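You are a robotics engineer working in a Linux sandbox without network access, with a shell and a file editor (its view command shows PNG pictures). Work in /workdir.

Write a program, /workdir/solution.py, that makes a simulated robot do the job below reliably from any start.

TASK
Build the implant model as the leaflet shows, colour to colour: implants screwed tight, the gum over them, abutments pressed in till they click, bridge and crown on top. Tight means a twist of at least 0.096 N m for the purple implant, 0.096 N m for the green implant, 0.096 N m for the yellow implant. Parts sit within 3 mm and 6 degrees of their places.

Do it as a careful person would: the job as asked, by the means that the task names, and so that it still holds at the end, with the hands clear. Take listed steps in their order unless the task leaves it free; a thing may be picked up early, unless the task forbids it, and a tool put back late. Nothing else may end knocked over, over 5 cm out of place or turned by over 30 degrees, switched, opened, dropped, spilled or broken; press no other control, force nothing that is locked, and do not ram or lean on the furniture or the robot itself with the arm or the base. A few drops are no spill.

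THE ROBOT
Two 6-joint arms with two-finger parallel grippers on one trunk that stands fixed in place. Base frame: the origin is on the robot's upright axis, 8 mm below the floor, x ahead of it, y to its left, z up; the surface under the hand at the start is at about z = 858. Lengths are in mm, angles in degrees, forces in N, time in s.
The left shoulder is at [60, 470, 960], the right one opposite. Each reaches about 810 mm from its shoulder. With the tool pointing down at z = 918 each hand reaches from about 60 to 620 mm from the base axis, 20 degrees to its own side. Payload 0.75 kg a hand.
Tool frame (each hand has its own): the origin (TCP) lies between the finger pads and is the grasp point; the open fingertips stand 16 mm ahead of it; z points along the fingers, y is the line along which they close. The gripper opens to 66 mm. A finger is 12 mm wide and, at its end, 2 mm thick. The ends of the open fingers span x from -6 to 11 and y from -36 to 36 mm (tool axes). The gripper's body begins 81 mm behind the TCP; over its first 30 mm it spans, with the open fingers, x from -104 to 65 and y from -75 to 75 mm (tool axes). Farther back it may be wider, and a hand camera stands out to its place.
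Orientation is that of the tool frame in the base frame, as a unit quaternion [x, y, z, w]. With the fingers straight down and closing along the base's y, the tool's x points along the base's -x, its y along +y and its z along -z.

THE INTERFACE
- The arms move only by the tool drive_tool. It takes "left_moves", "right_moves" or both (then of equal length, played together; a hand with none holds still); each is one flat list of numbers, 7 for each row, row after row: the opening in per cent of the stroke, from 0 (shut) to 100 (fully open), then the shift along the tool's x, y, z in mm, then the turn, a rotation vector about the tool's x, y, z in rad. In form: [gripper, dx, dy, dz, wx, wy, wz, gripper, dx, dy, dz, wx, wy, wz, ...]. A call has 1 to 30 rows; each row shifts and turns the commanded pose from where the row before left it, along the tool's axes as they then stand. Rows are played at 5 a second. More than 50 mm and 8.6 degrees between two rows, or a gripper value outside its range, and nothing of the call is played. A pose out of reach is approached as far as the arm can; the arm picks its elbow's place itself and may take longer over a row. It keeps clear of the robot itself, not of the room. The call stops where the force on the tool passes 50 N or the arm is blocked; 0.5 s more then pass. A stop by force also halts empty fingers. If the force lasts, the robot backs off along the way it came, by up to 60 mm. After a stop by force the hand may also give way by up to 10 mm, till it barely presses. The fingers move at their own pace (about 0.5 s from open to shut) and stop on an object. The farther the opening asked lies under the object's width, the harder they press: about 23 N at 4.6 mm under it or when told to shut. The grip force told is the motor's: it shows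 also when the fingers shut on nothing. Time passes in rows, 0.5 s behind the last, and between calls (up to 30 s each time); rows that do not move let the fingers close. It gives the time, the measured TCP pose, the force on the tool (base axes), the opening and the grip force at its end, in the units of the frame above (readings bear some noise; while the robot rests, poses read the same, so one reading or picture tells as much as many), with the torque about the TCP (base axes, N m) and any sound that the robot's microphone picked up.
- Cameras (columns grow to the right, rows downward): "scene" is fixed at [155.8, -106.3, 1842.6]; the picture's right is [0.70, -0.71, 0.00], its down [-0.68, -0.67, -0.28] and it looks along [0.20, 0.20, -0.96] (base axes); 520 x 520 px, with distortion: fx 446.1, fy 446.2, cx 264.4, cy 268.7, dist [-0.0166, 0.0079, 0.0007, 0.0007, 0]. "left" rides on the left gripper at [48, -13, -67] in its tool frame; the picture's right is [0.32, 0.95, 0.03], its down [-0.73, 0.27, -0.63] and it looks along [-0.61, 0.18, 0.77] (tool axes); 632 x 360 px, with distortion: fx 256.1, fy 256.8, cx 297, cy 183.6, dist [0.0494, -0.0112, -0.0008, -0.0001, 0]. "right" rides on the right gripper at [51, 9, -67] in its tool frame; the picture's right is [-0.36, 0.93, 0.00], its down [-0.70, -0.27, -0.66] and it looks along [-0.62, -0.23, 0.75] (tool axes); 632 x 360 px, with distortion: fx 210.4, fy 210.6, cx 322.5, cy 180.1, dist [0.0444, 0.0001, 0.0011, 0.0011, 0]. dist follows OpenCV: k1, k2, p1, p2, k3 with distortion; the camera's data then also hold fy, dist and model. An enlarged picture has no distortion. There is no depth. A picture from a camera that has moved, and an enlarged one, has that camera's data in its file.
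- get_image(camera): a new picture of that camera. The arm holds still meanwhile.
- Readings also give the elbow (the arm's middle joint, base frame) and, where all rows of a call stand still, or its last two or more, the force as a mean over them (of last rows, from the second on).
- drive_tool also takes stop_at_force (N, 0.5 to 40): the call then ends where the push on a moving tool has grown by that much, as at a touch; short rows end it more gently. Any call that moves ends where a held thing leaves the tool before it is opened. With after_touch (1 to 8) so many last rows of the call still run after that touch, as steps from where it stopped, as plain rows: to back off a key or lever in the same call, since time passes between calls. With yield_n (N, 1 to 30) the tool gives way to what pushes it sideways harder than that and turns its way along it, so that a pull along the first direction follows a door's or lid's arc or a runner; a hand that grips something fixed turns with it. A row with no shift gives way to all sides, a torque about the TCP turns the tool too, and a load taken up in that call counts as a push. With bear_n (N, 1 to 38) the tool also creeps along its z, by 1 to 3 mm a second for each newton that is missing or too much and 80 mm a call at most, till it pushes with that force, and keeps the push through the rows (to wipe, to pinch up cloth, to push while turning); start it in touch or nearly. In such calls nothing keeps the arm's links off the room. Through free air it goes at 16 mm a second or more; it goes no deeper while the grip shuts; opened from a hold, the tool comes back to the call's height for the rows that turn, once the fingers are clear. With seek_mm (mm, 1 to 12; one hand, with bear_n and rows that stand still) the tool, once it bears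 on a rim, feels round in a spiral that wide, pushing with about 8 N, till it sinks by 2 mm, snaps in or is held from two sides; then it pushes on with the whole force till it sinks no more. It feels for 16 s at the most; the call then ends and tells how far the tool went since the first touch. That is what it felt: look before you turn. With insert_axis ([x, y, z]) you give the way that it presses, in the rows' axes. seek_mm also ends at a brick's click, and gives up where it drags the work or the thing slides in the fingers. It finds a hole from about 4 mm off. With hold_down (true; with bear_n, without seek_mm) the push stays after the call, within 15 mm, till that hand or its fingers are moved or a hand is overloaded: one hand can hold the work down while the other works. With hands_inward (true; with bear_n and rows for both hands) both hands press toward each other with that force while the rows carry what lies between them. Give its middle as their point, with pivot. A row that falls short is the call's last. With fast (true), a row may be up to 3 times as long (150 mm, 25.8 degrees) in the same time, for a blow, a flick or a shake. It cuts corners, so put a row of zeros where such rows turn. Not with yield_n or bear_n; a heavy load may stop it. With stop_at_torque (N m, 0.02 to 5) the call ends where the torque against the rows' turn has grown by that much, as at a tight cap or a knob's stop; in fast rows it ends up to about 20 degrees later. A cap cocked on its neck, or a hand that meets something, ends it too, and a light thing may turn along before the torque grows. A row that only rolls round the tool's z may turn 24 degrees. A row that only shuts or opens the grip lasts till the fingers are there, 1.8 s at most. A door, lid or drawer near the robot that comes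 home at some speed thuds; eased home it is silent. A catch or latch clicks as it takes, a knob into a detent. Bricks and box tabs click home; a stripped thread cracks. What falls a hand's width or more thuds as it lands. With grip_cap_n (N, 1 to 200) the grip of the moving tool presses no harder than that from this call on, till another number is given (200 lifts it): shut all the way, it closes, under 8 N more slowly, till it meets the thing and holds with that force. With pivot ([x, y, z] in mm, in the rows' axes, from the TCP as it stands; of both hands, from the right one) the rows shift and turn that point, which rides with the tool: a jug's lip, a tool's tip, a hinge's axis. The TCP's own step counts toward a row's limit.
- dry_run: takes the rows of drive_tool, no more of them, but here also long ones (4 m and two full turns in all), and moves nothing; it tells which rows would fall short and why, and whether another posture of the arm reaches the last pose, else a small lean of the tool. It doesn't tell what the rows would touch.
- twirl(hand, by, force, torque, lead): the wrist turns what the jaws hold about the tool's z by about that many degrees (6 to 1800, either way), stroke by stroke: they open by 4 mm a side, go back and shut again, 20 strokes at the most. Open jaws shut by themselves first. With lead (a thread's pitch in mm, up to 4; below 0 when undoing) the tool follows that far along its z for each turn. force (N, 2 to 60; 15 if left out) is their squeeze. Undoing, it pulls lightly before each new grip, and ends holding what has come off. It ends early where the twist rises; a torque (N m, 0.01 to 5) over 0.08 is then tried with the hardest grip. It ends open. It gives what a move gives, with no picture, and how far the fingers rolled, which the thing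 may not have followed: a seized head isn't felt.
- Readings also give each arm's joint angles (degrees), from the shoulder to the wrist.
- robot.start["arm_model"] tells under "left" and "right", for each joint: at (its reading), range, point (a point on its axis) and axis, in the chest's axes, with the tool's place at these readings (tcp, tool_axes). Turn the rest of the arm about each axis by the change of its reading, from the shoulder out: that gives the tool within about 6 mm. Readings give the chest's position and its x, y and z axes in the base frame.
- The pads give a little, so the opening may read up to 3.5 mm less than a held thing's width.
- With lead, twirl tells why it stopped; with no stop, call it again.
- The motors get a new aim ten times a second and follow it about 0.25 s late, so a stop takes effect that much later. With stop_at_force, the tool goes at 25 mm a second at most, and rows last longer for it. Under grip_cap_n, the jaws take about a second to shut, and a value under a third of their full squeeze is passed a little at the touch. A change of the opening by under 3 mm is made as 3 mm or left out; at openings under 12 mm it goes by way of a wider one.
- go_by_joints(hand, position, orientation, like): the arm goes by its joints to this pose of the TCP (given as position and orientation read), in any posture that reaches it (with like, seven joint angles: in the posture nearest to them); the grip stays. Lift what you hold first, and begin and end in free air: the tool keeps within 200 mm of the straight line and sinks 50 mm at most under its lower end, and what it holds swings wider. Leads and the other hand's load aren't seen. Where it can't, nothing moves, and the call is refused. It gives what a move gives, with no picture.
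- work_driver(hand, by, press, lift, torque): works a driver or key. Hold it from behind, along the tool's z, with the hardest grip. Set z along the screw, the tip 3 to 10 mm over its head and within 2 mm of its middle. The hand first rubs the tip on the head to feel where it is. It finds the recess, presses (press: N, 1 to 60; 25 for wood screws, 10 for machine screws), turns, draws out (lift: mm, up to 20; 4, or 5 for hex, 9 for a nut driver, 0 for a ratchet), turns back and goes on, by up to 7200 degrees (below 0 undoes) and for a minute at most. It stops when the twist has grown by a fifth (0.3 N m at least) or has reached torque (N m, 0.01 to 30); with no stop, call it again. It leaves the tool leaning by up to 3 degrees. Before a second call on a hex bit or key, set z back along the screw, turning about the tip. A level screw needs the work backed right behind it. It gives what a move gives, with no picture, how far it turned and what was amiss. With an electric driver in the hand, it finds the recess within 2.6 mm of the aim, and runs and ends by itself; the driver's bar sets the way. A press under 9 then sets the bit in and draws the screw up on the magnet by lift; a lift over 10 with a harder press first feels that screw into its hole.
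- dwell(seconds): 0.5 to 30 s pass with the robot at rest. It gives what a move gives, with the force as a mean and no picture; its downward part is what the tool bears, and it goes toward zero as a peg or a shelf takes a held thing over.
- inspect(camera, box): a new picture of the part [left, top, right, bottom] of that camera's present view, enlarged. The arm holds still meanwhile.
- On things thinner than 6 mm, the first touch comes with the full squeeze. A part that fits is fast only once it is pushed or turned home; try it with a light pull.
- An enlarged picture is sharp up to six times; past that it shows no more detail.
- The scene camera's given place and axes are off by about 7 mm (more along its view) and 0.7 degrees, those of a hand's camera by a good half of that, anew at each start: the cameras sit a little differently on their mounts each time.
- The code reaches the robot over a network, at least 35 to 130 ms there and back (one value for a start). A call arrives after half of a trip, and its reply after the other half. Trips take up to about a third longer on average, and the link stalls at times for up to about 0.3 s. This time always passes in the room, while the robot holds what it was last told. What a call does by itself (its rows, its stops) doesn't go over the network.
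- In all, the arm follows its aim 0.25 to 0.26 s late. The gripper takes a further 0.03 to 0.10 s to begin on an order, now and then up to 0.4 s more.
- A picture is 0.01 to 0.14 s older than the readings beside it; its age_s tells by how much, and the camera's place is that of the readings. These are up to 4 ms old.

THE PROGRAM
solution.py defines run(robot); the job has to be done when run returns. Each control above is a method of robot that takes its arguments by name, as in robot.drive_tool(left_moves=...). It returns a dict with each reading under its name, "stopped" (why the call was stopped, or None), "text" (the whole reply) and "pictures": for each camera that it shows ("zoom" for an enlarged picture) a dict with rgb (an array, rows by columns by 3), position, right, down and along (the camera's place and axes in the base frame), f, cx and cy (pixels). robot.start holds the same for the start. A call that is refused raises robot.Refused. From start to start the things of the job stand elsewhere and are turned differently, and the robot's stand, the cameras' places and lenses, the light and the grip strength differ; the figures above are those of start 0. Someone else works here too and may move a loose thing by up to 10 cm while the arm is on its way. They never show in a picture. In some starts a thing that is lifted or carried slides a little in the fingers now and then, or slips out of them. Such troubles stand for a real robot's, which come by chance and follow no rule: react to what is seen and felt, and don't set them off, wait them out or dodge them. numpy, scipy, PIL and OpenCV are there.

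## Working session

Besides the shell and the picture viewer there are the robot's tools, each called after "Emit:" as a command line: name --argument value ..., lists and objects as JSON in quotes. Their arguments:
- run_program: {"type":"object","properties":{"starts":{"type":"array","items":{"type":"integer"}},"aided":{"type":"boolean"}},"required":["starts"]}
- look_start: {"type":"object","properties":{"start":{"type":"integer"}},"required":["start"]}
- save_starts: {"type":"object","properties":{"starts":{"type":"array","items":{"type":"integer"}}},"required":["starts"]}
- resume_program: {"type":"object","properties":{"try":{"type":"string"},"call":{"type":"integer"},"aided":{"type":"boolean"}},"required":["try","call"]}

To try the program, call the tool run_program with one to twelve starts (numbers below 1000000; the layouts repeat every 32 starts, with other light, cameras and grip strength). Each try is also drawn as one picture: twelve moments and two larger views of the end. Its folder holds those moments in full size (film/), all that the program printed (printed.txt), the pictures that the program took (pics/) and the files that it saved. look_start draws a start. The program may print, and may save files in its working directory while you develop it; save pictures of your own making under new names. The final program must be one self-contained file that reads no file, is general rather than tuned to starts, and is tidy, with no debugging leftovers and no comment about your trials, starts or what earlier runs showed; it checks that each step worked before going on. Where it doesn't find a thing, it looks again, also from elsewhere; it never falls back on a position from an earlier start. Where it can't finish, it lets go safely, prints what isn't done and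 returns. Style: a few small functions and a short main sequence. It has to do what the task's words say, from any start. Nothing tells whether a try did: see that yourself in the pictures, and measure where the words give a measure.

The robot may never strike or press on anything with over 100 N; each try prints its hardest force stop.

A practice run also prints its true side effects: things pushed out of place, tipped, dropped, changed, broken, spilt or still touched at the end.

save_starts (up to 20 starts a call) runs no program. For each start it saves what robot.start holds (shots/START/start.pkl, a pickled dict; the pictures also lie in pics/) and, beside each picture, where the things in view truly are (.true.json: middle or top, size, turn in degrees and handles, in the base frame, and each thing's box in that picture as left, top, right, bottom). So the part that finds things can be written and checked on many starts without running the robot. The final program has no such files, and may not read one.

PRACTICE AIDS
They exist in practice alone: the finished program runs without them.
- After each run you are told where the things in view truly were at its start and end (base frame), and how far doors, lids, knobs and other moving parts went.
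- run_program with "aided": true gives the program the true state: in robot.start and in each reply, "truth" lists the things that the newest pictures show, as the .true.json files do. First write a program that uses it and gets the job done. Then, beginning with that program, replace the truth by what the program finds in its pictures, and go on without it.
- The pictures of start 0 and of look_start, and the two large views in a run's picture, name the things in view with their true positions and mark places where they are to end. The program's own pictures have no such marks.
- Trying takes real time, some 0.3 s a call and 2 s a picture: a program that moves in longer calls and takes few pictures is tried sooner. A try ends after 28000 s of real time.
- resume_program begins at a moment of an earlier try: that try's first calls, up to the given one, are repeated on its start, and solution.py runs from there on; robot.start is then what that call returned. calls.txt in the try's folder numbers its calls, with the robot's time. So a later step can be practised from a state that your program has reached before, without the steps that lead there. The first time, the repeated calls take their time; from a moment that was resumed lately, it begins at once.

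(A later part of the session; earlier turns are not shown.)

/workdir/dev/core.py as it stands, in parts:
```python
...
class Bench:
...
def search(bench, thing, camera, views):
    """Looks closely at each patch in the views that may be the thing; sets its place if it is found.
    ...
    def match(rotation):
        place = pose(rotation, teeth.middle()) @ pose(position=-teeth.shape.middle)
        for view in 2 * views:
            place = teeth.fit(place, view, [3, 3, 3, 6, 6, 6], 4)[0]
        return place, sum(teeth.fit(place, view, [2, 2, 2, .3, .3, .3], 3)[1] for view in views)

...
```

```bash
cd /workdir; grep -E "tw |longest|tighten|mount|plan|Stopped" runs/052_start200/out.txt | cut -c1-220 | head -90
```

```text
  = yellow implant [445.  -76.3 848. ] t78.5/-157 h-101.1 | err [0.6 0.4 0.8] true [425.0, -81.0, 851.0] 79 -24.0
  = purple implant [407.7 257.3 849.3] t80.9/-86 h-15.5 | err [ 4.6 -0.3  0.2] true [405.0, 240.0, 852.0] 81 163.0
  = green implant [384.3 -15.7 850.3] t82.8/-26 h-42.9 | err [1.  0.6 0.5] true [403.0, -22.0, 852.0] 83 -138.0
[78 89s] mount(yellow implant)
  = yellow implant [445.  -76.3 848. ] t78.5/-157 h-101.1 | err [0.6 0.4 0.8] true [425.0, -81.0, 851.0] 79 -24.0
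  [81] plan [445.  -76.3 848. ] t78.5/-157 h-101.1 (<-0.4 right [406. -93. 858.] t34 o38 w24> <-0.8 right [490. -27. 928.] t45 o32 w24>) GOAL 1.7s
  [84] plan [445.6 -76.  845.5] t80.5/-157 h-97.3 (<1.5 right [406. -92. 854.] t36 o38 w24> <-0.8 right [490. -27. 928.] t45 o32 w24>) GOAL 5.4s
 [95 124s] insert(yellow implant <-0.8 right [490. -27. 928.] t45 o32 w24>)
  [107 144s] press(right yellow implant 6 6) -> True
  [107 144s] roomiest(right yellow implant) -> 43.89
 [110 146s] sits(right yellow implant) -> True
 [110 146s] tighten(yellow implant)
  [110 146s] longest_stroke(yellow implant) -> (right 25 -56 56)
   tw -9 3 3 3 -3 5 9 9 13 17 20 25 27 15 -> 1 level -30.0 z 38 w 23.8 jaw [ 489.7 -102. ] -81.0
   tw 27 32 26 30 27 30 31 -> 2 level -30.0 z 39 w 23.1 jaw [ 488.8 -103. ] -80.8
  tighten -> True
[350 498s] mount(purple implant)
  = purple implant [407.7 257.3 849.3] t80.9/-86 h-15.5 | err [ 4.3 -0.6 -0.2] true [405.0, 240.0, 852.0] 81 163.0
  [357] plan [407.7 257.3 849.3] t80.9/-86 h-15.5 (<-0.2 left [411. 216. 860.] t21 o38 w24> <-1.5 left [473. -84. 928.] t60 o32 w24>) GOAL 1.7s
  [359] plan [407.7 259.7 847.6] t82.2/-86 h-17.2 (<1.0 left [411. 218. 857.] t22 o38 w24> <-1.5 left [473. -84. 928.] t60 o32 w24>) GOAL 1.8s
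 [365 520s] insert(purple implant <-1.5 left [473. -84. 928.] t60 o32 w24>)
  [379 541s] press(left purple implant 6 6) -> True
  [379 541s] roomiest(left purple implant) -> 35.89
 [382 544s] sits(left purple implant) -> True
 [382 544s] tighten(purple implant)
  [382 544s] longest_stroke(purple implant) -> (right 0 -160 160)
   tw 6 9 4 3 9 13 18 16 17 18 3 4 19 20 -> 0 level -30.0 z 36 w 22.8 jaw [ 469.9 -106.1] -98.5
   tw 26 21 31 28 21 19 12 22 19 -> 1 level -30.0 z 41 w 23.8 jaw [ 464.4 -104.9] -112.2
   tw 29 10 23 24 18 23 19 15 9 10 24 -> 1 level -30.0 z 38 w 22.4 jaw [ 463.3 -105.5] -112.9
   tw 36 -> 2 level -30.0 z 40 w 23.8 jaw [ 460.7 -106.1] -116.3
  tighten -> True
[587 842s] mount(green implant)
  = green implant [384.3 -15.7 850.3] t82.8/-26 h-42.9 | err [ 0.9 -1.3 -0.1] true [401.0, -19.0, 852.0] 83 126.0
  [593] plan [384.3 -15.7 850.3] t82.8/-26 h-42.9 (<-0.7 right [420. -33. 861.] t0 o38 w24> <-2.7 right [ 428. -161.  927.] t82 o32 w24>) GOAL 2.5s
  [596] plan [382.8 -13.4 848.8] t81.9/-28 h-10.0 (<1.3 right [418. -32. 860.] t1 o38 w24> <-2.7 right [ 428. -161.  927.] t82 o32 w24>) GOAL 8.0s
 [605 870s] insert(green implant <-2.7 right [ 428. -161.  927.] t82 o32 w24>)
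  [617 889s] press(right green implant 6 6) -> True
  [617 889s] roomiest(right green implant) -> 43.89
 [620 892s] sits(right green implant) -> True
 [620 892s] tighten(green implant)
  [620 892s] longest_stroke(green implant) -> (right 0 -160 160)
   tw 6 9 5 8 7 15 17 19 17 12 22 27 19 23 -> 1 level -30.0 z 39 w 22.4 jaw [ 458.1 -104.9] -120.5
   tw 21 20 24 20 17 10 13 7 25 -> 1 level -30.0 z 39 w 22.4 jaw [ 458.4 -106.2] -121.8
   tw 29 25 24 23 19 14 14 9 19 -> 1 level -30.0 z 40 w 22.4 jaw [ 458.1 -106.4] -122.0
  tighten -> True
[800 1155s] mount(gum)
  [805] plan [ 593.8 -319.4  842.4] t0.2/139 h-170.3 (<-0.0 right [ 582. -321.  860.] t0 o62 w48> <-0.8 right [ 452. -117.  917.] t0 o56 w48>) GOAL 0.3s
  [807] plan [ 595.5 -321.   841.4] t0.2/151 h-170.1 (<2.0 right [ 584. -323.  859.] t0 o62 w48> <-0.8 right [ 452. -117.  917.] t0 o56 w48>) GOAL 0.5s
[825 1189s] mount(yellow abutment)
  [830] plan [648.8 -63.1 857.8] t108.9/174 h-34.5 (<-15.0 right [637. -68. 864.] t40 o29 w22> <-8.0 right [415.   2. 865.] t20 o36 w22>) stage 3.9s
  [830] plan [648.8 -63.1 857.8] t108.9/174 h-34.5 (<-15.0 right [637. -68. 864.] t40 o29 w22> <-8.0 right [415.   2. 865.] t20 o36 w22>) stage 5.3s
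  [832] plan [650.4 -62.8 855.3] t103.9/175 h-39.9 (<-15.1 right [633. -67. 862.] t47 o37 w30> <-9.4 right [408.   3. 864.] t13 o44 w30>) stage 9.9s
  [834] plan [650.7 -61.9 855.2] t103.4/175 h-39.4 (<-12.9 right [633. -66. 862.] t47 o37 w30> <-9.4 right [408.   3. 864.] t13 o44 w30>) stage 8.8s
  [854] plan [421.1  12.2 855.8] t104.1/-153 h25.6 (<-0.3 right [395.  -1. 857.] t29 o28 w14> <-4.0 right [484. -51. 932.] t75 o22 w14>) GOAL 3.0s
  [856] plan [420.7  12.4 854.3] t101.4/-152 h25.9 (<1.7 right [395.  -1. 857.] t26 o28 w14> <-4.0 right [484. -51. 932.] t75 o22 w14>) GOAL 3.6s
[883 1290s] mount(purple abutment)
  [888] plan [ 462.8 -226.   866.1] t103.1/-155 h11.0 (<-13.6 right [ 434. -238.  868.] t46 o26 w14> <-1.4 right [ 570. -132.  858.] t35 o28 w14>) stage 4.7s
 [888 1295s] plan_aside(low stand purple abutment) -> (<-0.0 right [ 535. -251.  864.] t0 o62 w48> <-0.0 right [ 535. -286.  864.] t0 o56 w48>)
 [890 1304s] plan_aside(low stand purple abutment) -> (<2.0 right [ 536. -255.  863.] t0 o62 w48> <-0.0 right [ 536. -280.  863.] t0 o56 w48>)
  [905] plan [ 462.8 -226.   866.1] t103.1/-155 h11.0 (<-6.0 right [ 437. -241.  869.] t32 o28 w14> <-4.6 right [462. -83. 933.] t75 o22 w14>) GOAL 3.2s
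  [908] plan [ 465.4 -227.3  855. ] t102.5/-155 h-15.2 (<-6.3 right [ 441. -242.  859.] t25 o21 w14> <-1.1 right [ 522. -201.  860.] t20 o28 w14>) stage 3.6s
  [926] plan [ 525.5 -172.8  855.5] t102.8/-87 h94.4 (<-0.3 right [ 527. -202.  857.] t28 o28 w14> <-4.0 right [463. -83. 930.] t75 o22 w14>) GOAL 4.7s
  [928] plan [ 525.9 -173.5  854.3] t102.7/-86 h84.9 (<1.7 right [ 528. -203.  856.] t28 o28 w14> <-4.0 right [463. -83. 930.] t75 o22 w14>) GOAL 1.8s
[956 1411s] mount(green abutment)
  [961] plan [ 628.8 -241.   855.5] t102.6/-81 h89.4 (<-13.7 right [ 631. -258.  864.] t20 o44 w30> <-9.4 right [ 572. -159.  864.] t13 o44 w30>) stage 3.8s
 [961 1416s] plan_aside(low stand green abutment) -> (<-0.0 right [ 534. -279.  863.] t0 o62 w48> <-0.0 right [ 513. -267.  863.] t0 o56 w48>)
 [963 1424s] plan_aside(low stand green abutment) -> (<2.0 right [ 535. -280.  862.] t0 o62 w48> <-0.0 right [ 513. -267.  862.] t0 o56 w48>)
  [977] plan [ 628.8 -241.   855.5] t102.6/-81 h89.4 (<-4.2 right [ 631. -271.  859.] t31 o28 w14> <-4.6 right [ 420. -152.  932.] t75 o22 w14>) GOAL 1.6s
  [979] plan [ 630.2 -242.   854.1] t102.3/-81 h95.3 (<-2.1 right [ 632. -272.  857.] t31 o28 w14> <-4.6 right [ 420. -152.  932.] t75 o22 w14>) GOAL 1.3s
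[1013 1499s] mount(bridge)
  [1018] plan [563.9 282.3 843. ] t1.1/50 h107.6 (<-5.8 left [550. 328. 861.] t41 o52 w38> <-7.5 left [595.  36. 861.] t40 o52 w38>) stage 14.5s
  [1020] plan [565.1 285.7 840.6] t0.9/28 h107.7 (<-3.7 left [551. 332. 859.] t40 o52 w38> <-7.5 left [595.  36. 861.] t40 o52 w38>) stage 19.3s
  [1064] plan [624.5   0.7 840.8] t1.2/-126 h127.2 (<-10.1 left [595.  39. 860.] t40 o52 w38> <-6.9 left [588.  14. 861.] t40 o52 w38>) stage 3.4s
  [1064] plan [624.5   0.7 840.8] t1.2/-126 h127.2 (<-10.1 left [595.  39. 860.] t40 o52 w38> <-6.9 left [588.  14. 861.] t40 o52 w38>) stage 3.5s
  [1067] plan [612.6 -51.  840.9] t0.5/-44 h127.3 (None None) stage 0.2s
  [1096] plan [612.  -51.9 841.4] t0.7/-171 h126.9 (None None) stage 0.2s
  [1096] plan [612.  -51.9 841.4] t0.7/-171 h126.9 (None None) stage 0.2s
  [1099] plan [610.7 -50.1 840.5] t0.6/-168 h124.1 (None None) stage 0.3s
  [1126] plan [612.2 -51.9 841.7] t0.8/-172 h126.6 (None None) stage 0.2s
  [1126] plan [612.2 -51.9 841.7] t0.8/-172 h126.6 (None None) stage 0.2s
  [1129] plan [610.1 -49.8 840.6] t0.8/-170 h125.0 (None None) stage 0.3s
  [1156] plan [612.  -51.9 841.3] t1.1/-172 h126.4 (None None) stage 0.3s
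  [1156] plan [612.  -51.9 841.3] t1.1/-172 h126.4 (None None) stage 0.2s
  [1159] plan [611.  -50.8 840.5] t1.0/-171 h124.6 (None None) stage 0.3s
  [1184] plan [612.2 -52.  841.7] t0.9/68 h127.2 (None None) stage 0.2s
  [1184] plan [612.2 -52.  841.7] t0.9/68 h127.2 (None None) stage 0.2s
  [1187] plan [610.1 -50.8 840.3] t0.8/62 h125.2 (None None) stage 0.3s
  [1214] plan [612.  -52.  841.3] t0.8/-161 h126.9 (None None) stage 0.3s
  [1214] plan [612.  -52.  841.3] t0.8/-161 h126.9 (None None) stage 0.2s
  [1217] plan [610.6 -50.2 840.4] t0.8/-159 h125.7 (None None) stage 0.3s
```

```bash
cd /workdir; awk '$1>=382 && $1<=520' runs/052_start200/moves.txt | grep -v -E "nudge" | cut -c1-170; grep -E "hover|jaw" runs/052_start200/out.txt | head
```

```text
383 follow travel l [84.7, 180.2, 1076.6] [ 83.9 -12.5 100.6   1.8  92.6   2.8] 36.0 F [1.2, -10.8, 3.9] [-0.25, -0.11, 0.05]
384 park tighten l [85.3, 180.6, 1076.6] [ 83.6 -12.6 100.6   2.   92.7   2.4] 36.0 F [0.3, -2.3, 0.8] [-0.22, -0.08, 0.05]
385 follow travel r [473.3, -79.0, 953.4] [  43.3   46.4   38.1    0.4   92.1 -157.1] 34.0 F [-13.0, -11.7, -3.4] [0.03, -0.18, -0.04]
387 follow travel r [472.3, -80.8, 956.7] [  43.3   45.5   39.2    0.3   91.7 -157.2] 34.0 F [20.3, 17.6, 4.3] [-0.33, 0.2, 0.02]
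389 follow descend r [471.7, -79.5, 928.9] [  43.3   48.    39.6    0.6   91.  -157.4] 34.0 F [-4.7, -4.4, 1.7] [0.0, 0.07, -0.02]
392 grip tighten r [470.1, -79.9, 927.9] [  43.3   48.1   39.8    0.8   91.2 -157.8] 23.8 F [1.4, 1.9, -0.3] [0.03, 0.05, 0.02]
393 follow stroke r [470.6, -75.4, 927.3] [  43.7   49.5   37.2    0.5   92.4 -109.5] 23.8 F [-16.5, -14.7, 0.8] [0.17, -0.18, 0.06]
394 follow stroke r [472.9, -74.3, 926.6] [ 43.6  50.6  35.2   0.4  93.3 -61.2] 23.8 F [12.2, 12.0, 17.0] [-0.37, 0.51, 0.02]
395 follow stroke r [476.4, -74.6, 926.4] [ 43.3  52.   32.7   0.5  94.7 -13.8] 23.8 F [4.6, 4.7, 9.9] [-0.02, 0.36, 0.03]
396 follow stroke r [476.5, -77.7, 926.0] [43.1 51.  34.5  0.5 93.8 34.3] 23.8 F [21.4, 21.0, 4.1] [-0.23, 0.28, 0.04]
397 follow stroke r [475.9, -81.2, 925.4] [42.9 49.6 37.3  0.5 92.4 81.7] 23.8 F [19.6, 19.3, 4.6] [-0.25, 0.18, 0.06]
398 follow stroke r [473.9, -82.4, 925.0] [ 42.9  48.6  39.3   0.6  91.3 129.7] 23.8 F [13.4, 10.8, 0.8] [-0.2, 0.19, 0.04]
399 follow stroke r [471.6, -81.7, 924.6] [ 43.1  48.   40.6   0.6  90.5 162. ] 23.8 F [3.7, 3.0, -2.6] [0.25, 0.05, 0.07]
400 ease tighten r [471.3, -81.9, 924.6] [ 43.1  47.8  40.9   0.6  90.3 162.2] 23.8 F [2.1, 1.3, -0.7] [-0.03, 0.2, -0.06]
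401 grip let_go r [471.3, -81.9, 924.6] [ 43.1  47.8  40.9   0.6  90.3 162.2] 33.7 F [-0.7, 0.1, -1.7] [0.04, 0.08, -0.01]
402 follow dip r [472.1, -81.2, 953.1] [ 43.1  44.9  41.    0.6  90.3 162.2] 33.7 F [17.0, 16.0, 3.5] [-0.15, 0.25, -0.04]
403 follow travel r [472.5, -77.5, 972.5] [  43.4   43.9   39.2    0.4   90.9 -125.9] 33.7 F [-16.2, -15.9, -6.0] [0.12, -0.31, -0.03]
404 follow travel r [472.2, -77.6, 948.2] [  43.4   46.1   39.6    0.4   90.7 -157.4] 33.7 F [-17.1, -16.4, -3.9] [0.14, -0.31, -0.05]
406 follow travel r [472.8, -77.0, 954.7] [  43.5   46.    38.5    0.4   91.4 -157.4] 33.7 F [-2.2, -2.3, -6.4] [0.3, -0.19, 0.05]
409 follow descend r [471.3, -78.3, 925.9] [  43.5   48.5   39.3    0.5   91.  -157.4] 33.7 F [6.2, 5.5, 4.8] [-0.22, 0.28, 0.0]
411 grip tighten r [470.8, -77.9, 927.7] [  43.4   48.5   39.     0.7   91.3 -157.4] 23.4 F [10.7, 10.0, 3.1] [-0.19, 0.26, 0.01]
412 follow stroke r [471.1, -75.7, 926.7] [  43.7   49.6   37.     0.3   92.5 -109.4] 23.4 F [-15.4, -14.6, 4.0] [0.48, -0.22, 0.05]
413 follow stroke r [472.2, -74.5, 926.5] [ 43.6  50.3  35.8   0.5  93.  -61.6] 23.4 F [-3.0, -2.8, 9.6] [-0.28, 0.31, 0.08]
414 follow stroke r [474.3, -74.7, 925.8] [ 43.5  51.3  34.    0.4  94.  -13.6] 23.4 F [-6.6, -4.2, 8.2] [-0.01, 0.25, 0.1]
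415 follow stroke r [475.5, -76.4, 925.3] [43.2 50.9 34.8  0.6 93.5 34.1] 23.4 F [6.9, 6.2, -4.2] [0.18, -0.32, 0.07]
416 follow stroke r [475.0, -78.9, 925.1] [43.1 50.  36.8  0.7 92.4 81.5] 23.4 F [9.1, 8.9, 1.5] [0.31, -0.48, 0.02]
417 follow stroke r [473.3, -80.2, 924.2] [ 43.1  48.9  38.8   0.6  91.3 129.8] 23.4 F [15.0, 14.7, 1.3] [0.32, -0.11, 0.06]
418 follow stroke r [471.4, -80.8, 924.1] [ 43.2  47.8  41.    0.6  90.  161.9] 23.4 F [8.7, 8.1, 1.2] [0.33, -0.15, 0.05]
419 ease tighten r [471.4, -80.9, 924.0] [ 43.2  47.8  41.    0.6  90.  162. ] 23.4 F [-5.8, -4.5, 0.0] [-0.03, 0.2, 0.0]
420 grip let_go r [471.4, -80.9, 924.0] [ 43.2  47.8  41.    0.6  90.  162. ] 34.3 F [-5.8, -6.0, -2.0] [0.13, 0.02, -0.03]
421 follow dip r [472.2, -80.2, 949.8] [ 43.2  45.2  41.    0.6  90.1 162. ] 34.3 F [7.8, 6.6, -1.9] [0.14, -0.04, 0.06]
422 follow travel r [471.5, -77.5, 969.7] [  43.5   43.8   39.8    0.4   90.7 -126. ] 34.3 F [2.9, 2.7, 3.9] [-0.29, 0.2, -0.01]
423 follow travel r [471.1, -77.0, 946.0] [  43.5   46.2   39.9    0.5   90.6 -157.4] 34.3 F [-7.5, -6.7, -1.1] [-0.08, -0.01, -0.02]
425 follow travel r [469.8, -78.2, 949.5] [  43.5   45.4   40.6    0.5   90.5 -157.4] 34.3 F [19.4, 18.6, 3.6] [-0.23, 0.2, 0.0]
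426 follow descend r [469.0, -79.1, 925.1] [  43.5   47.7   41.     0.5   90.1 -157.4] 34.3 F [0.9, 0.1, 3.2] [-0.05, 0.19, 0.04]
429 grip tighten r [469.6, -79.7, 924.4] [  43.5   47.8   40.9    0.2   90.3 -157.4] 22.8 F [-7.8, -6.4, -0.3] [-0.01, -0.29, -0.03]
430 follow stroke r [469.2, -77.2, 923.6] [  43.6   48.3   40.1    0.6   90.6 -109.6] 22.8 F [1.9, 0.9, 7.5] [-0.27, 0.02, 0.04]
431 follow stroke r [471.0, -75.7, 923.1] [ 43.6  49.3  38.4   0.4  91.3 -61.6] 22.8 F [-3.3, -4.6, 5.1] [-0.12, 0.25, 0.08]
432 follow stroke r [473.7, -76.1, 922.6] [ 43.4  49.8  37.5   0.4  91.5 -13.6] 22.8 F [-14.1, -14.2, 2.8] [0.03, 0.13, 0.03]
433 follow stroke r [474.1, -76.2, 922.5] [43.4 50.  37.   0.4 91.9 -7.8] 22.8 F [-16.9, -17.9, 2.4] [0.5, -0.08, 0.07]
434 follow stroke r [474.7, -76.2, 922.4] [43.4 50.3 36.5  0.5 92.3 -2. ] 22.8 F [14.0, 12.7, 16.9] [-0.52, 0.33, 0.07]
435 follow stroke r [474.7, -76.4, 922.5] [43.3 50.2 36.7  0.5 92.1  4. ] 22.8 F [5.3, 4.6, 5.0] [0.06, 0.02, 0.05]
436 follow stroke r [474.2, -77.2, 922.8] [43.3 50.  37.1  0.5 92.  10.2] 22.8 F [-5.3, -6.6, -0.7] [0.04, -0.09, 0.1]
437 follow stroke r [474.5, -77.4, 922.6] [43.3 50.1 37.1  0.4 92.  16.1] 22.8 F [0.2, -1.8, 8.0] [0.11, 0.33, 0.05]
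438 follow stroke r [474.9, -77.9, 922.3] [43.2 50.  37.1  0.5 92.  21.9] 22.8 F [3.9, 2.8, 11.9] [-0.01, 0.12, 0.05]
439 follow stroke r [474.9, -78.2, 922.4] [43.2 50.  37.2  0.5 92.  27.8] 22.8 F [-0.4, -0.6, 3.9] [0.21, -0.18, 0.07]
440 follow stroke r [474.8, -78.1, 922.3] [43.2 50.1 37.   0.5 92.2 34.1] 22.8 F [10.8, 8.5, 6.4] [0.03, 0.16, 0.06]
441 follow stroke r [474.9, -78.6, 922.3] [43.2 49.7 37.8  0.5 91.6 39.8] 22.8 F [20.5, 18.1, 7.2] [-0.43, 0.47, 0.09]
442 follow stroke r [475.1, -78.9, 922.1] [43.1 50.  37.3  0.6 92.  45.9] 22.4 F [-17.8, -17.5, 1.6] [0.57, -0.33, 0.05]
443 follow stroke r [475.0, -79.4, 922.3] [43.1 49.3 38.4  0.6 91.2 51.9] 22.4 F [21.4, 18.2, 5.0] [-0.48, 0.43, 0.09]
444 follow stroke r [474.9, -79.9, 921.9] [43.1 49.4 38.5  0.5 91.2 57.7] 22.4 F [-5.3, -4.8, 5.4] [0.29, -0.21, 0.05]
445 follow stroke r [475.0, -80.1, 921.8] [43.1 49.4 38.5  0.5 91.2 63.8] 22.4 F [14.5, 12.0, 17.2] [-0.21, 0.48, 0.04]
446 follow stroke r [474.8, -80.4, 921.8] [43.1 49.3 38.6  0.5 91.2 69.9] 22.4 F [2.1, 0.3, 3.0] [0.16, -0.06, 0.08]
447 follow stroke r [474.8, -80.5, 922.0] [43.  48.9 39.3  0.5 90.7 75.7] 22.4 F [18.2, 16.6, 11.5] [-0.43, 0.54, 0.03]
448 follow stroke r [474.6, -80.7, 921.8] [43.  49.  39.2  0.5 90.8 81.5] 22.4 F [0.1, 0.7, 7.9] [0.23, -0.19, 0.08]
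449 follow stroke r [474.4, -81.0, 921.8] [43.  48.7 39.8  0.5 90.5 87.7] 22.4 F [17.2, 14.4, 10.5] [-0.21, 0.37, 0.08]
450 follow stroke r [474.2, -81.4, 921.8] [43.  48.6 39.9  0.6 90.5 93.7] 22.4 F [-13.9, -13.5, 3.2] [0.27, -0.36, 0.05]
451 follow stroke r [474.0, -81.6, 921.7] [43.  48.4 40.4  0.5 90.1 99.8] 22.4 F [14.1, 13.2, 17.0] [-0.41, 0.51, 0.09]
452 follow stroke r [473.7, -81.7, 921.6] [ 43.   48.3  40.5   0.5  90.1 105.8] 22.4 F [-9.4, -9.0, 6.0] [0.16, -0.28, 0.05]
453 follow stroke r [473.4, -81.9, 921.4] [ 43.   48.4  40.5   0.5  90.2 111.7] 22.4 F [-7.9, -7.6, 6.5] [0.29, -0.26, 0.02]
454 follow stroke r [473.0, -82.1, 921.5] [ 43.   48.   41.2   0.6  89.7 117.8] 22.4 F [17.0, 15.6, 11.6] [-0.41, 0.38, 0.08]
455 follow stroke r [472.6, -81.9, 921.3] [ 43.   48.   41.2   0.6  89.7 123.8] 22.4 F [7.4, 5.3, 10.9] [0.08, -0.12, 0.07]
456 follow stroke r [472.2, -82.0, 921.3] [ 43.1  47.9  41.4   0.6  89.7 129.8] 22.4 F [-10.7, -11.8, 4.4] [0.15, -0.15, 0.03]
457 follow stroke r [472.2, -81.9, 921.3] [ 43.1  47.7  41.8   0.6  89.3 135.9] 22.4 F [13.6, 12.5, 16.5] [-0.38, 0.5, 0.07]
458 follow stroke r [471.8, -81.8, 921.2] [ 43.1  47.6  41.9   0.6  89.3 141.9] 22.4 F [-6.6, -6.7, 6.5] [0.25, -0.13, 0.05]
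459 follow stroke r [471.4, -81.7, 921.0] [ 43.1  47.6  41.9   0.6  89.3 147.8] 22.4 F [-2.3, -2.9, 7.1] [0.1, -0.11, 0.05]
460 follow stroke r [471.2, -81.7, 920.9] [ 43.2  47.5  42.2   0.5  89.1 154.3] 22.4 F [13.3, 12.9, 16.9] [-0.33, 0.44, 0.12]
461 follow stroke r [470.9, -81.4, 920.8] [ 43.2  47.4  42.3   0.5  89.  160.1] 22.4 F [-0.7, -0.9, 7.4] [0.16, -0.03, 0.07]
462 follow stroke r [470.7, -81.4, 920.7] [ 43.2  47.4  42.3   0.5  89.  161.9] 22.4 F [-6.2, -7.7, 4.5] [0.18, -0.22, 0.09]
463 ease tighten r [470.6, -81.5, 920.9] [ 43.2  47.3  42.4   0.5  88.9 162.1] 22.4 F [1.3, 0.7, 0.1] [0.14, -0.07, -0.03]
464 grip let_go r [470.7, -81.5, 921.2] [ 43.2  47.3  42.4   0.5  88.9 162.1] 33.7 F [4.1, 3.0, -0.9] [0.19, -0.08, -0.01]
465 follow dip r [470.8, -80.9, 948.5] [ 43.2  44.3  42.8   0.6  88.8 162.1] 33.7 F [16.6, 14.8, 1.6] [-0.2, 0.18, -0.01]
466 follow travel r [468.7, -78.0, 968.8] [  43.6   42.4   42.5    0.6   89.  -126. ] 33.7 F [5.8, 4.7, 5.4] [-0.28, 0.19, -0.01]
467 follow travel r [468.6, -78.0, 945.4] [  43.6   44.6   42.8    0.5   88.7 -157.4] 33.7 F [-5.3, -5.5, 0.8] [-0.14, 0.06, -0.03]
469 follow travel r [468.8, -77.7, 945.4] [  43.6   44.6   42.8    0.6   88.6 -157.4] 33.7 F [3.1, 3.0, 3.5] [-0.31, 0.2, -0.01]
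471 follow descend r [468.1, -79.5, 921.1] [  43.6   46.7   43.7    0.3   88.  -157.4] 33.7 F [5.1, 4.0, 4.8] [-0.32, 0.22, 0.03]
476 grip tighten r [467.9, -80.0, 918.3] [  43.6   46.6   44.2    0.2   87.5 -157.4] 22.8 F [-15.7, -15.8, -6.9] [0.19, -0.43, -0.01]
477 follow stroke r [468.0, -79.5, 918.1] [  43.6   47.5   42.7    0.4   88.8 -151.5] 22.8 F [-9.4, -8.1, 2.3] [-0.08, -0.28, 0.07]
478 follow stroke r [468.2, -79.2, 918.1] [  43.6   47.5   42.7    0.5   88.7 -145.4] 22.8 F [12.5, 11.5, 15.1] [-0.53, 0.2, 0.05]
479 follow stroke r [468.2, -78.9, 918.0] [  43.6   47.8   42.1    0.5   89.2 -139.6] 22.8 F [6.7, 6.7, 12.1] [-0.38, 0.19, 0.03]
480 follow stroke r [467.9, -78.8, 918.3] [  43.6   47.8   42.2    0.5   89.1 -133.4] 22.8 F [-1.1, -0.6, -0.3] [-0.11, 0.13, 0.06]
481 follow stroke r [467.8, -78.5, 918.1] [  43.7   47.8   42.2    0.5   89.1 -127.4] 22.8 F [-1.9, -2.3, 3.9] [-0.17, 0.39, 0.08]
482 follow stroke r [468.0, -77.9, 918.0] [  43.7   48.1   41.6    0.5   89.4 -121.4] 22.8 F [-16.6, -15.2, 0.0] [0.4, -0.41, 0.06]
483 follow stroke r [467.9, -77.6, 918.1] [  43.7   48.    41.8    0.5   89.3 -115.4] 22.8 F [-17.7, -17.1, -3.4] [0.27, -0.25, 0.03]
484 follow stroke r [468.1, -77.1, 917.6] [  43.7   48.2   41.4    0.5   89.4 -109.2] 22.8 F [-1.2, -1.9, 5.5] [0.03, 0.27, 0.04]
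485 follow stroke r [468.3, -76.9, 917.5] [  43.7   48.3   41.2    0.5   89.5 -103.1] 22.8 F [-6.0, -6.4, 5.3] [0.02, 0.06, 0.06]
486 follow stroke r [468.3, -76.6, 917.5] [ 43.8  48.3  41.2   0.4  89.5 -97.1] 22.8 F [-7.4, -7.4, 1.1] [-0.06, 0.28, 0.08]
487 follow stroke r [468.7, -76.2, 917.8] [ 43.7  48.9  40.2   0.5  90.2 -91.3] 22.8 F [-13.5, -13.2, 0.7] [0.33, -0.17, 0.04]
488 follow stroke r [468.8, -76.2, 917.9] [ 43.7  48.8  40.3   0.5  90.1 -85.2] 22.8 F [20.5, 19.2, 3.7] [-0.32, 0.42, 0.05]
489 follow stroke r [468.8, -76.2, 917.8] [ 43.8  49.1  39.7   0.5  90.6 -79.1] 22.8 F [-13.2, -13.2, -2.5] [0.36, -0.19, 0.1]
490 follow stroke r [469.0, -76.1, 917.7] [ 43.8  49.1  39.7   0.4  90.5 -73.2] 22.8 F [-6.7, -6.8, 0.3] [0.2, -0.01, 0.09]
491 follow stroke r [469.3, -76.1, 917.1] [ 43.7  49.3  39.4   0.5  90.7 -67.1] 22.8 F [12.0, 11.1, 5.8] [-0.14, 0.4, 0.01]
492 follow stroke r [469.4, -76.1, 917.1] [ 43.7  49.4  39.3   0.5  90.8 -61.3] 22.8 F [-14.0, -14.8, -2.3] [0.22, -0.26, 0.05]
493 follow stroke r [470.1, -75.8, 917.2] [ 43.7  49.6  38.9   0.5  90.9 -55.3] 22.8 F [11.1, 9.9, 6.6] [-0.22, 0.4, 0.05]
494 follow stroke r [470.4, -75.7, 917.2] [ 43.7  49.7  38.6   0.4  91.1 -49.5] 22.8 F [6.0, 4.8, 2.8] [-0.14, 0.43, 0.07]
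495 follow stroke r [469.6, -76.5, 917.7] [ 43.7  49.7  38.6   0.4  91.5 -43.3] 22.8 F [2.7, 0.9, -8.2] [0.08, 0.08, 0.02]
496 follow stroke r [470.3, -76.4, 917.2] [ 43.6  49.8  38.5   0.5  91.4 -37.2] 22.8 F [-6.7, -6.4, 0.0] [0.06, 0.09, 0.08]
497 follow stroke r [470.6, -76.5, 917.2] [ 43.6  49.7  38.7   0.5  91.2 -31.3] 22.8 F [-14.2, -12.8, -3.5] [0.19, -0.31, 0.03]
498 follow stroke r [471.0, -76.3, 916.9] [ 43.5  50.1  38.    0.6  91.6 -25.5] 22.8 F [-19.4, -18.0, -0.1] [0.15, -0.33, 0.01]
499 follow stroke r [471.3, -76.4, 917.1] [ 43.5  50.1  37.9   0.6  91.6 -19.6] 22.8 F [15.7, 14.2, 0.4] [-0.16, 0.32, 0.08]
500 follow stroke r [471.5, -76.6, 917.0] [ 43.5  50.3  37.7   0.5  91.9 -13.5] 22.8 F [-12.5, -11.5, -2.2] [0.15, 0.06, 0.08]
501 follow stroke r [472.0, -76.7, 916.8] [43.5 50.1 38.   0.5 91.5 -7.5] 22.8 F [21.3, 20.6, 3.0] [-0.14, 0.54, 0.08]
502 follow stroke r [472.2, -76.9, 916.8] [43.5 50.1 38.1  0.5 91.5 -1.5] 22.8 F [6.7, 3.7, 0.2] [0.07, 0.55, 0.04]
503 follow stroke r [472.5, -77.0, 916.7] [43.4 50.1 38.1  0.6 91.4  4.3] 22.8 F [-8.9, -8.0, -0.6] [0.13, 0.22, 0.02]
504 follow stroke r [472.8, -77.4, 916.5] [43.4 50.1 38.1  0.5 91.4 10.3] 22.8 F [-7.4, -7.7, 0.2] [0.23, 0.27, 0.08]
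505 follow stroke r [472.9, -77.5, 916.5] [43.4 50.1 38.1  0.5 91.4 16.1] 22.8 F [-7.3, -9.2, -0.9] [0.27, 0.21, 0.12]
506 follow stroke r [473.1, -77.7, 916.3] [43.3 50.2 37.9  0.5 91.5 18.4] 22.8 F [-12.9, -14.9, -2.1] [0.38, 0.05, 0.08]
507 follow stroke r [473.4, -78.0, 916.3] [43.3 50.2 38.   0.5 91.5 24.3] 22.8 F [21.8, 18.9, 2.6] [-0.09, 0.43, 0.05]
508 follow stroke r [473.6, -78.3, 916.3] [43.3 50.  38.3  0.5 91.3 30.1] 22.8 F [20.5, 19.5, 1.7] [-0.14, 0.4, 0.07]
509 follow stroke r [473.6, -78.5, 916.1] [43.2 50.  38.4  0.6 91.2 36.1] 22.8 F [1.9, 0.9, -4.2] [0.31, 0.03, 0.05]
510 follow stroke r [473.7, -78.6, 916.2] [43.2 50.  38.4  0.6 91.2 42.2] 22.8 F [1.7, 1.2, -6.9] [0.29, -0.11, 0.07]
511 follow stroke r [473.8, -78.9, 916.1] [43.2 49.8 38.7  0.6 91.  48. ] 22.8 F [21.1, 19.6, 2.8] [-0.13, 0.33, 0.09]
512 follow stroke r [473.8, -79.2, 916.0] [43.2 49.5 39.2  0.6 90.6 54. ] 22.8 F [21.5, 19.5, 3.5] [-0.17, 0.41, 0.06]
513 follow stroke r [473.7, -79.5, 915.8] [43.1 49.6 39.2  0.6 90.7 59.9] 22.8 F [15.8, 14.5, 7.5] [-0.08, 0.37, 0.06]
514 follow stroke r [473.6, -79.8, 916.0] [43.1 49.4 39.5  0.6 90.5 66.1] 22.8 F [20.8, 19.6, 2.6] [-0.11, 0.31, 0.06]
515 follow stroke r [473.6, -79.9, 915.9] [43.1 49.4 39.6  0.6 90.5 71.8] 22.8 F [8.0, 7.3, -1.6] [0.18, -0.02, 0.04]
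516 follow stroke r [472.7, -80.9, 916.1] [43.1 49.2 39.9  0.7 90.6 78. ] 22.8 F [-0.6, -0.9, -7.6] [0.14, -0.24, 0.04]
517 follow stroke r [472.7, -80.8, 916.1] [43.1 49.2 39.8  0.7 90.6 83.7] 22.8 F [9.5, 9.5, -4.6] [0.04, 0.06, 0.11]
518 follow stroke r [472.8, -80.9, 916.0] [43.1 49.2 40.   0.7 90.5 89.7] 22.8 F [8.2, 8.5, -4.1] [0.06, 0.07, 0.06]
519 follow stroke r [472.6, -81.2, 915.9] [43.1 48.9 40.4  0.7 90.1 95.7] 22.8 F [19.4, 19.5, 2.5] [-0.2, 0.19, 0.09]
520 follow stroke r [472.4, -81.3, 915.8] [ 43.1  48.8  40.8   0.7  89.9 101.9] 22.8 F [19.2, 19.2, 2.3] [-0.19, 0.24, 0.04]
  = jaw [497.7 -88.9 842.2] t0.0/0 h-84.4 | err [0. 0. 0.] true [498.0, -85.0, 870.0] 0 -84.0
   tw -9 3 3 3 -3 5 9 9 13 17 20 25 27 15 -> 1 level -30.0 z 38 w 23.8 jaw [ 489.7 -102. ] -81.0
   tw 27 32 26 30 27 30 31 -> 2 level -30.0 z 39 w 23.1 jaw [ 488.8 -103. ] -80.8
   tw 6 9 4 3 9 13 18 16 17 18 3 4 19 20 -> 0 level -30.0 z 36 w 22.8 jaw [ 469.9 -106.1] -98.5
   tw 26 21 31 28 21 19 12 22 19 -> 1 level -30.0 z 41 w 23.8 jaw [ 464.4 -104.9] -112.2
   tw 29 10 23 24 18 23 19 15 9 10 24 -> 1 level -30.0 z 38 w 22.4 jaw [ 463.3 -105.5] -112.9
   tw 36 -> 2 level -30.0 z 40 w 23.8 jaw [ 460.7 -106.1] -116.3
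   tw 6 9 5 8 7 15 17 19 17 12 22 27 19 23 -> 1 level -30.0 z 39 w 22.4 jaw [ 458.1 -104.9] -120.5
   tw 21 20 24 20 17 10 13 7 25 -> 1 level -30.0 z 39 w 22.4 jaw [ 458.4 -106.2] -121.8
   tw 29 25 24 23 19 14 14 9 19 -> 1 level -30.0 z 40 w 22.4 jaw [ 458.1 -106.4] -122.0
```

```bash
cd /workdir
python - <<'EOF'
import glob,re,numpy as np
rows=[]
for d in sorted(glob.glob('runs/04[68]_*')+glob.glob('runs/05[02]_*')+glob.glob('runs/049_*')):
    try: L=open(d+'/out.txt').read().split('\n');M=open(d+'/moves.txt').read().split('\n')
    except: continue
    el={}
    for m in M:
        if ' stroke ' in m:
            b=re.findall(r'\[([^\]]*)\]',m);el[int(m.split()[0])]=float(b[1].split()[2])
    h=None;cur=None
    for l in L:
        m=re.match(r'\s+= jaw \[\s*(\S+)\s+(\S+).* h(\S+) \|',l)
        if m and h is None: h=[float(x) for x in m.groups()]
        m=re.search(r'\[(\d+) \d+s\] longest_stroke\((\w+) implant\) -> \((\w+) (\d+) (\S+) (\d+)',l)
        if m: cur=[d[5:],int(m[1]),m[2],m[3],int(m[4]),int(m[6])-int(m[5])];last=h
        m=re.search(r' tw .* jaw \[\s*(\S+)\s+(\S+)\s*\] (\S+)',l)
        if m: last=[float(x) for x in m.groups()]
        m=re.match(r'\[(\d+) \d+s\] mount',l)
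        if m and cur:
            e=[v for k,v in el.items() if cur[1]<k<int(m[1])]
            if e: rows.append(cur+[np.mean(e),len(e),np.hypot(last[0]-h[0],last[1]-h[1]),last[2]-h[2]])
            h=last;cur=None
print(len(rows))
for r in sorted(rows,key=lambda r:-abs(r[-1]))[:12]: print(*r[:6],*np.round(r[6:],1))
A=np.array([r[4:] for r in rows])
for lo,hi in((0,38),(38,42),(42,46),(46,52),(52,60),(60,120)):
    s=A[(A[:,2]>=lo)&(A[:,2]<hi)];print(lo,hi,len(s),'steps %.0f shift %.1f turn rms %.1f mean %.1f'%(s[:,3].mean(),s[:,4].mean(),np.sqrt((s[:,5]**2).mean()),s[:,5].mean()))
for ln in sorted(set(A[:,0])):
    s=A[A[:,0]==ln];print('lean',ln,len(s),'range',s[:,1].min(),s[:,1].max(),'shift %.1f turn rms %.1f'%(s[:,4].mean(),np.sqrt((s[:,5]**2).mean())))
EOF
```

```text
141
052_start200 382 purple right 0 320 39.6 123.0 28.3 -35.5
048_start176 357 purple right 0 320 58.9 63.0 7.7 -5.8
052_start200 620 green right 0 320 77.5 120.0 2.6 -5.7
050_start165 117 yellow left 20 144 61.0 91.0 16.5 5.5
052_start232 131 yellow right 25 112 54.4 102.0 8.0 5.1
052_start206 451 green left 20 136 55.9 64.0 8.5 -4.8
049_start162 116 yellow left 5 152 45.5 63.0 6.4 3.9
052_start200 110 yellow right 25 112 58.8 109.0 16.7 3.6
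050_start169 139 yellow right 25 128 59.4 71.0 8.4 3.6
050_start176 287 purple right 0 320 59.3 60.0 4.1 -3.3
052_start212 142 yellow left 5 176 46.9 97.0 10.0 3.3
050_start165 601 green right 0 320 50.3 85.0 5.2 -3.1
0 38 1 steps 61 shift 0.2 turn rms 0.2 mean 0.2
38 42 18 steps 79 shift 4.9 turn rms 8.4 mean -1.3
42 46 15 steps 75 shift 3.0 turn rms 1.7 mean 0.3
46 52 18 steps 81 shift 2.3 turn rms 1.4 mean 0.2
52 60 43 steps 77 shift 3.8 turn rms 2.1 mean 0.1
60 120 46 steps 73 shift 2.2 turn rms 1.6 mean -0.3
lean 0.0 104 range 320.0 320.0 shift 2.5 turn rms 3.8
lean 5.0 10 range 152.0 200.0 shift 4.0 turn rms 2.0
lean 10.0 1 range 144.0 144.0 shift 1.3 turn rms 0.2
lean 15.0 12 range 136.0 152.0 shift 3.7 turn rms 1.4
lean 20.0 8 range 128.0 152.0 shift 5.8 turn rms 2.8
lean 25.0 6 range 112.0 144.0 shift 7.3 turn rms 3.1
```

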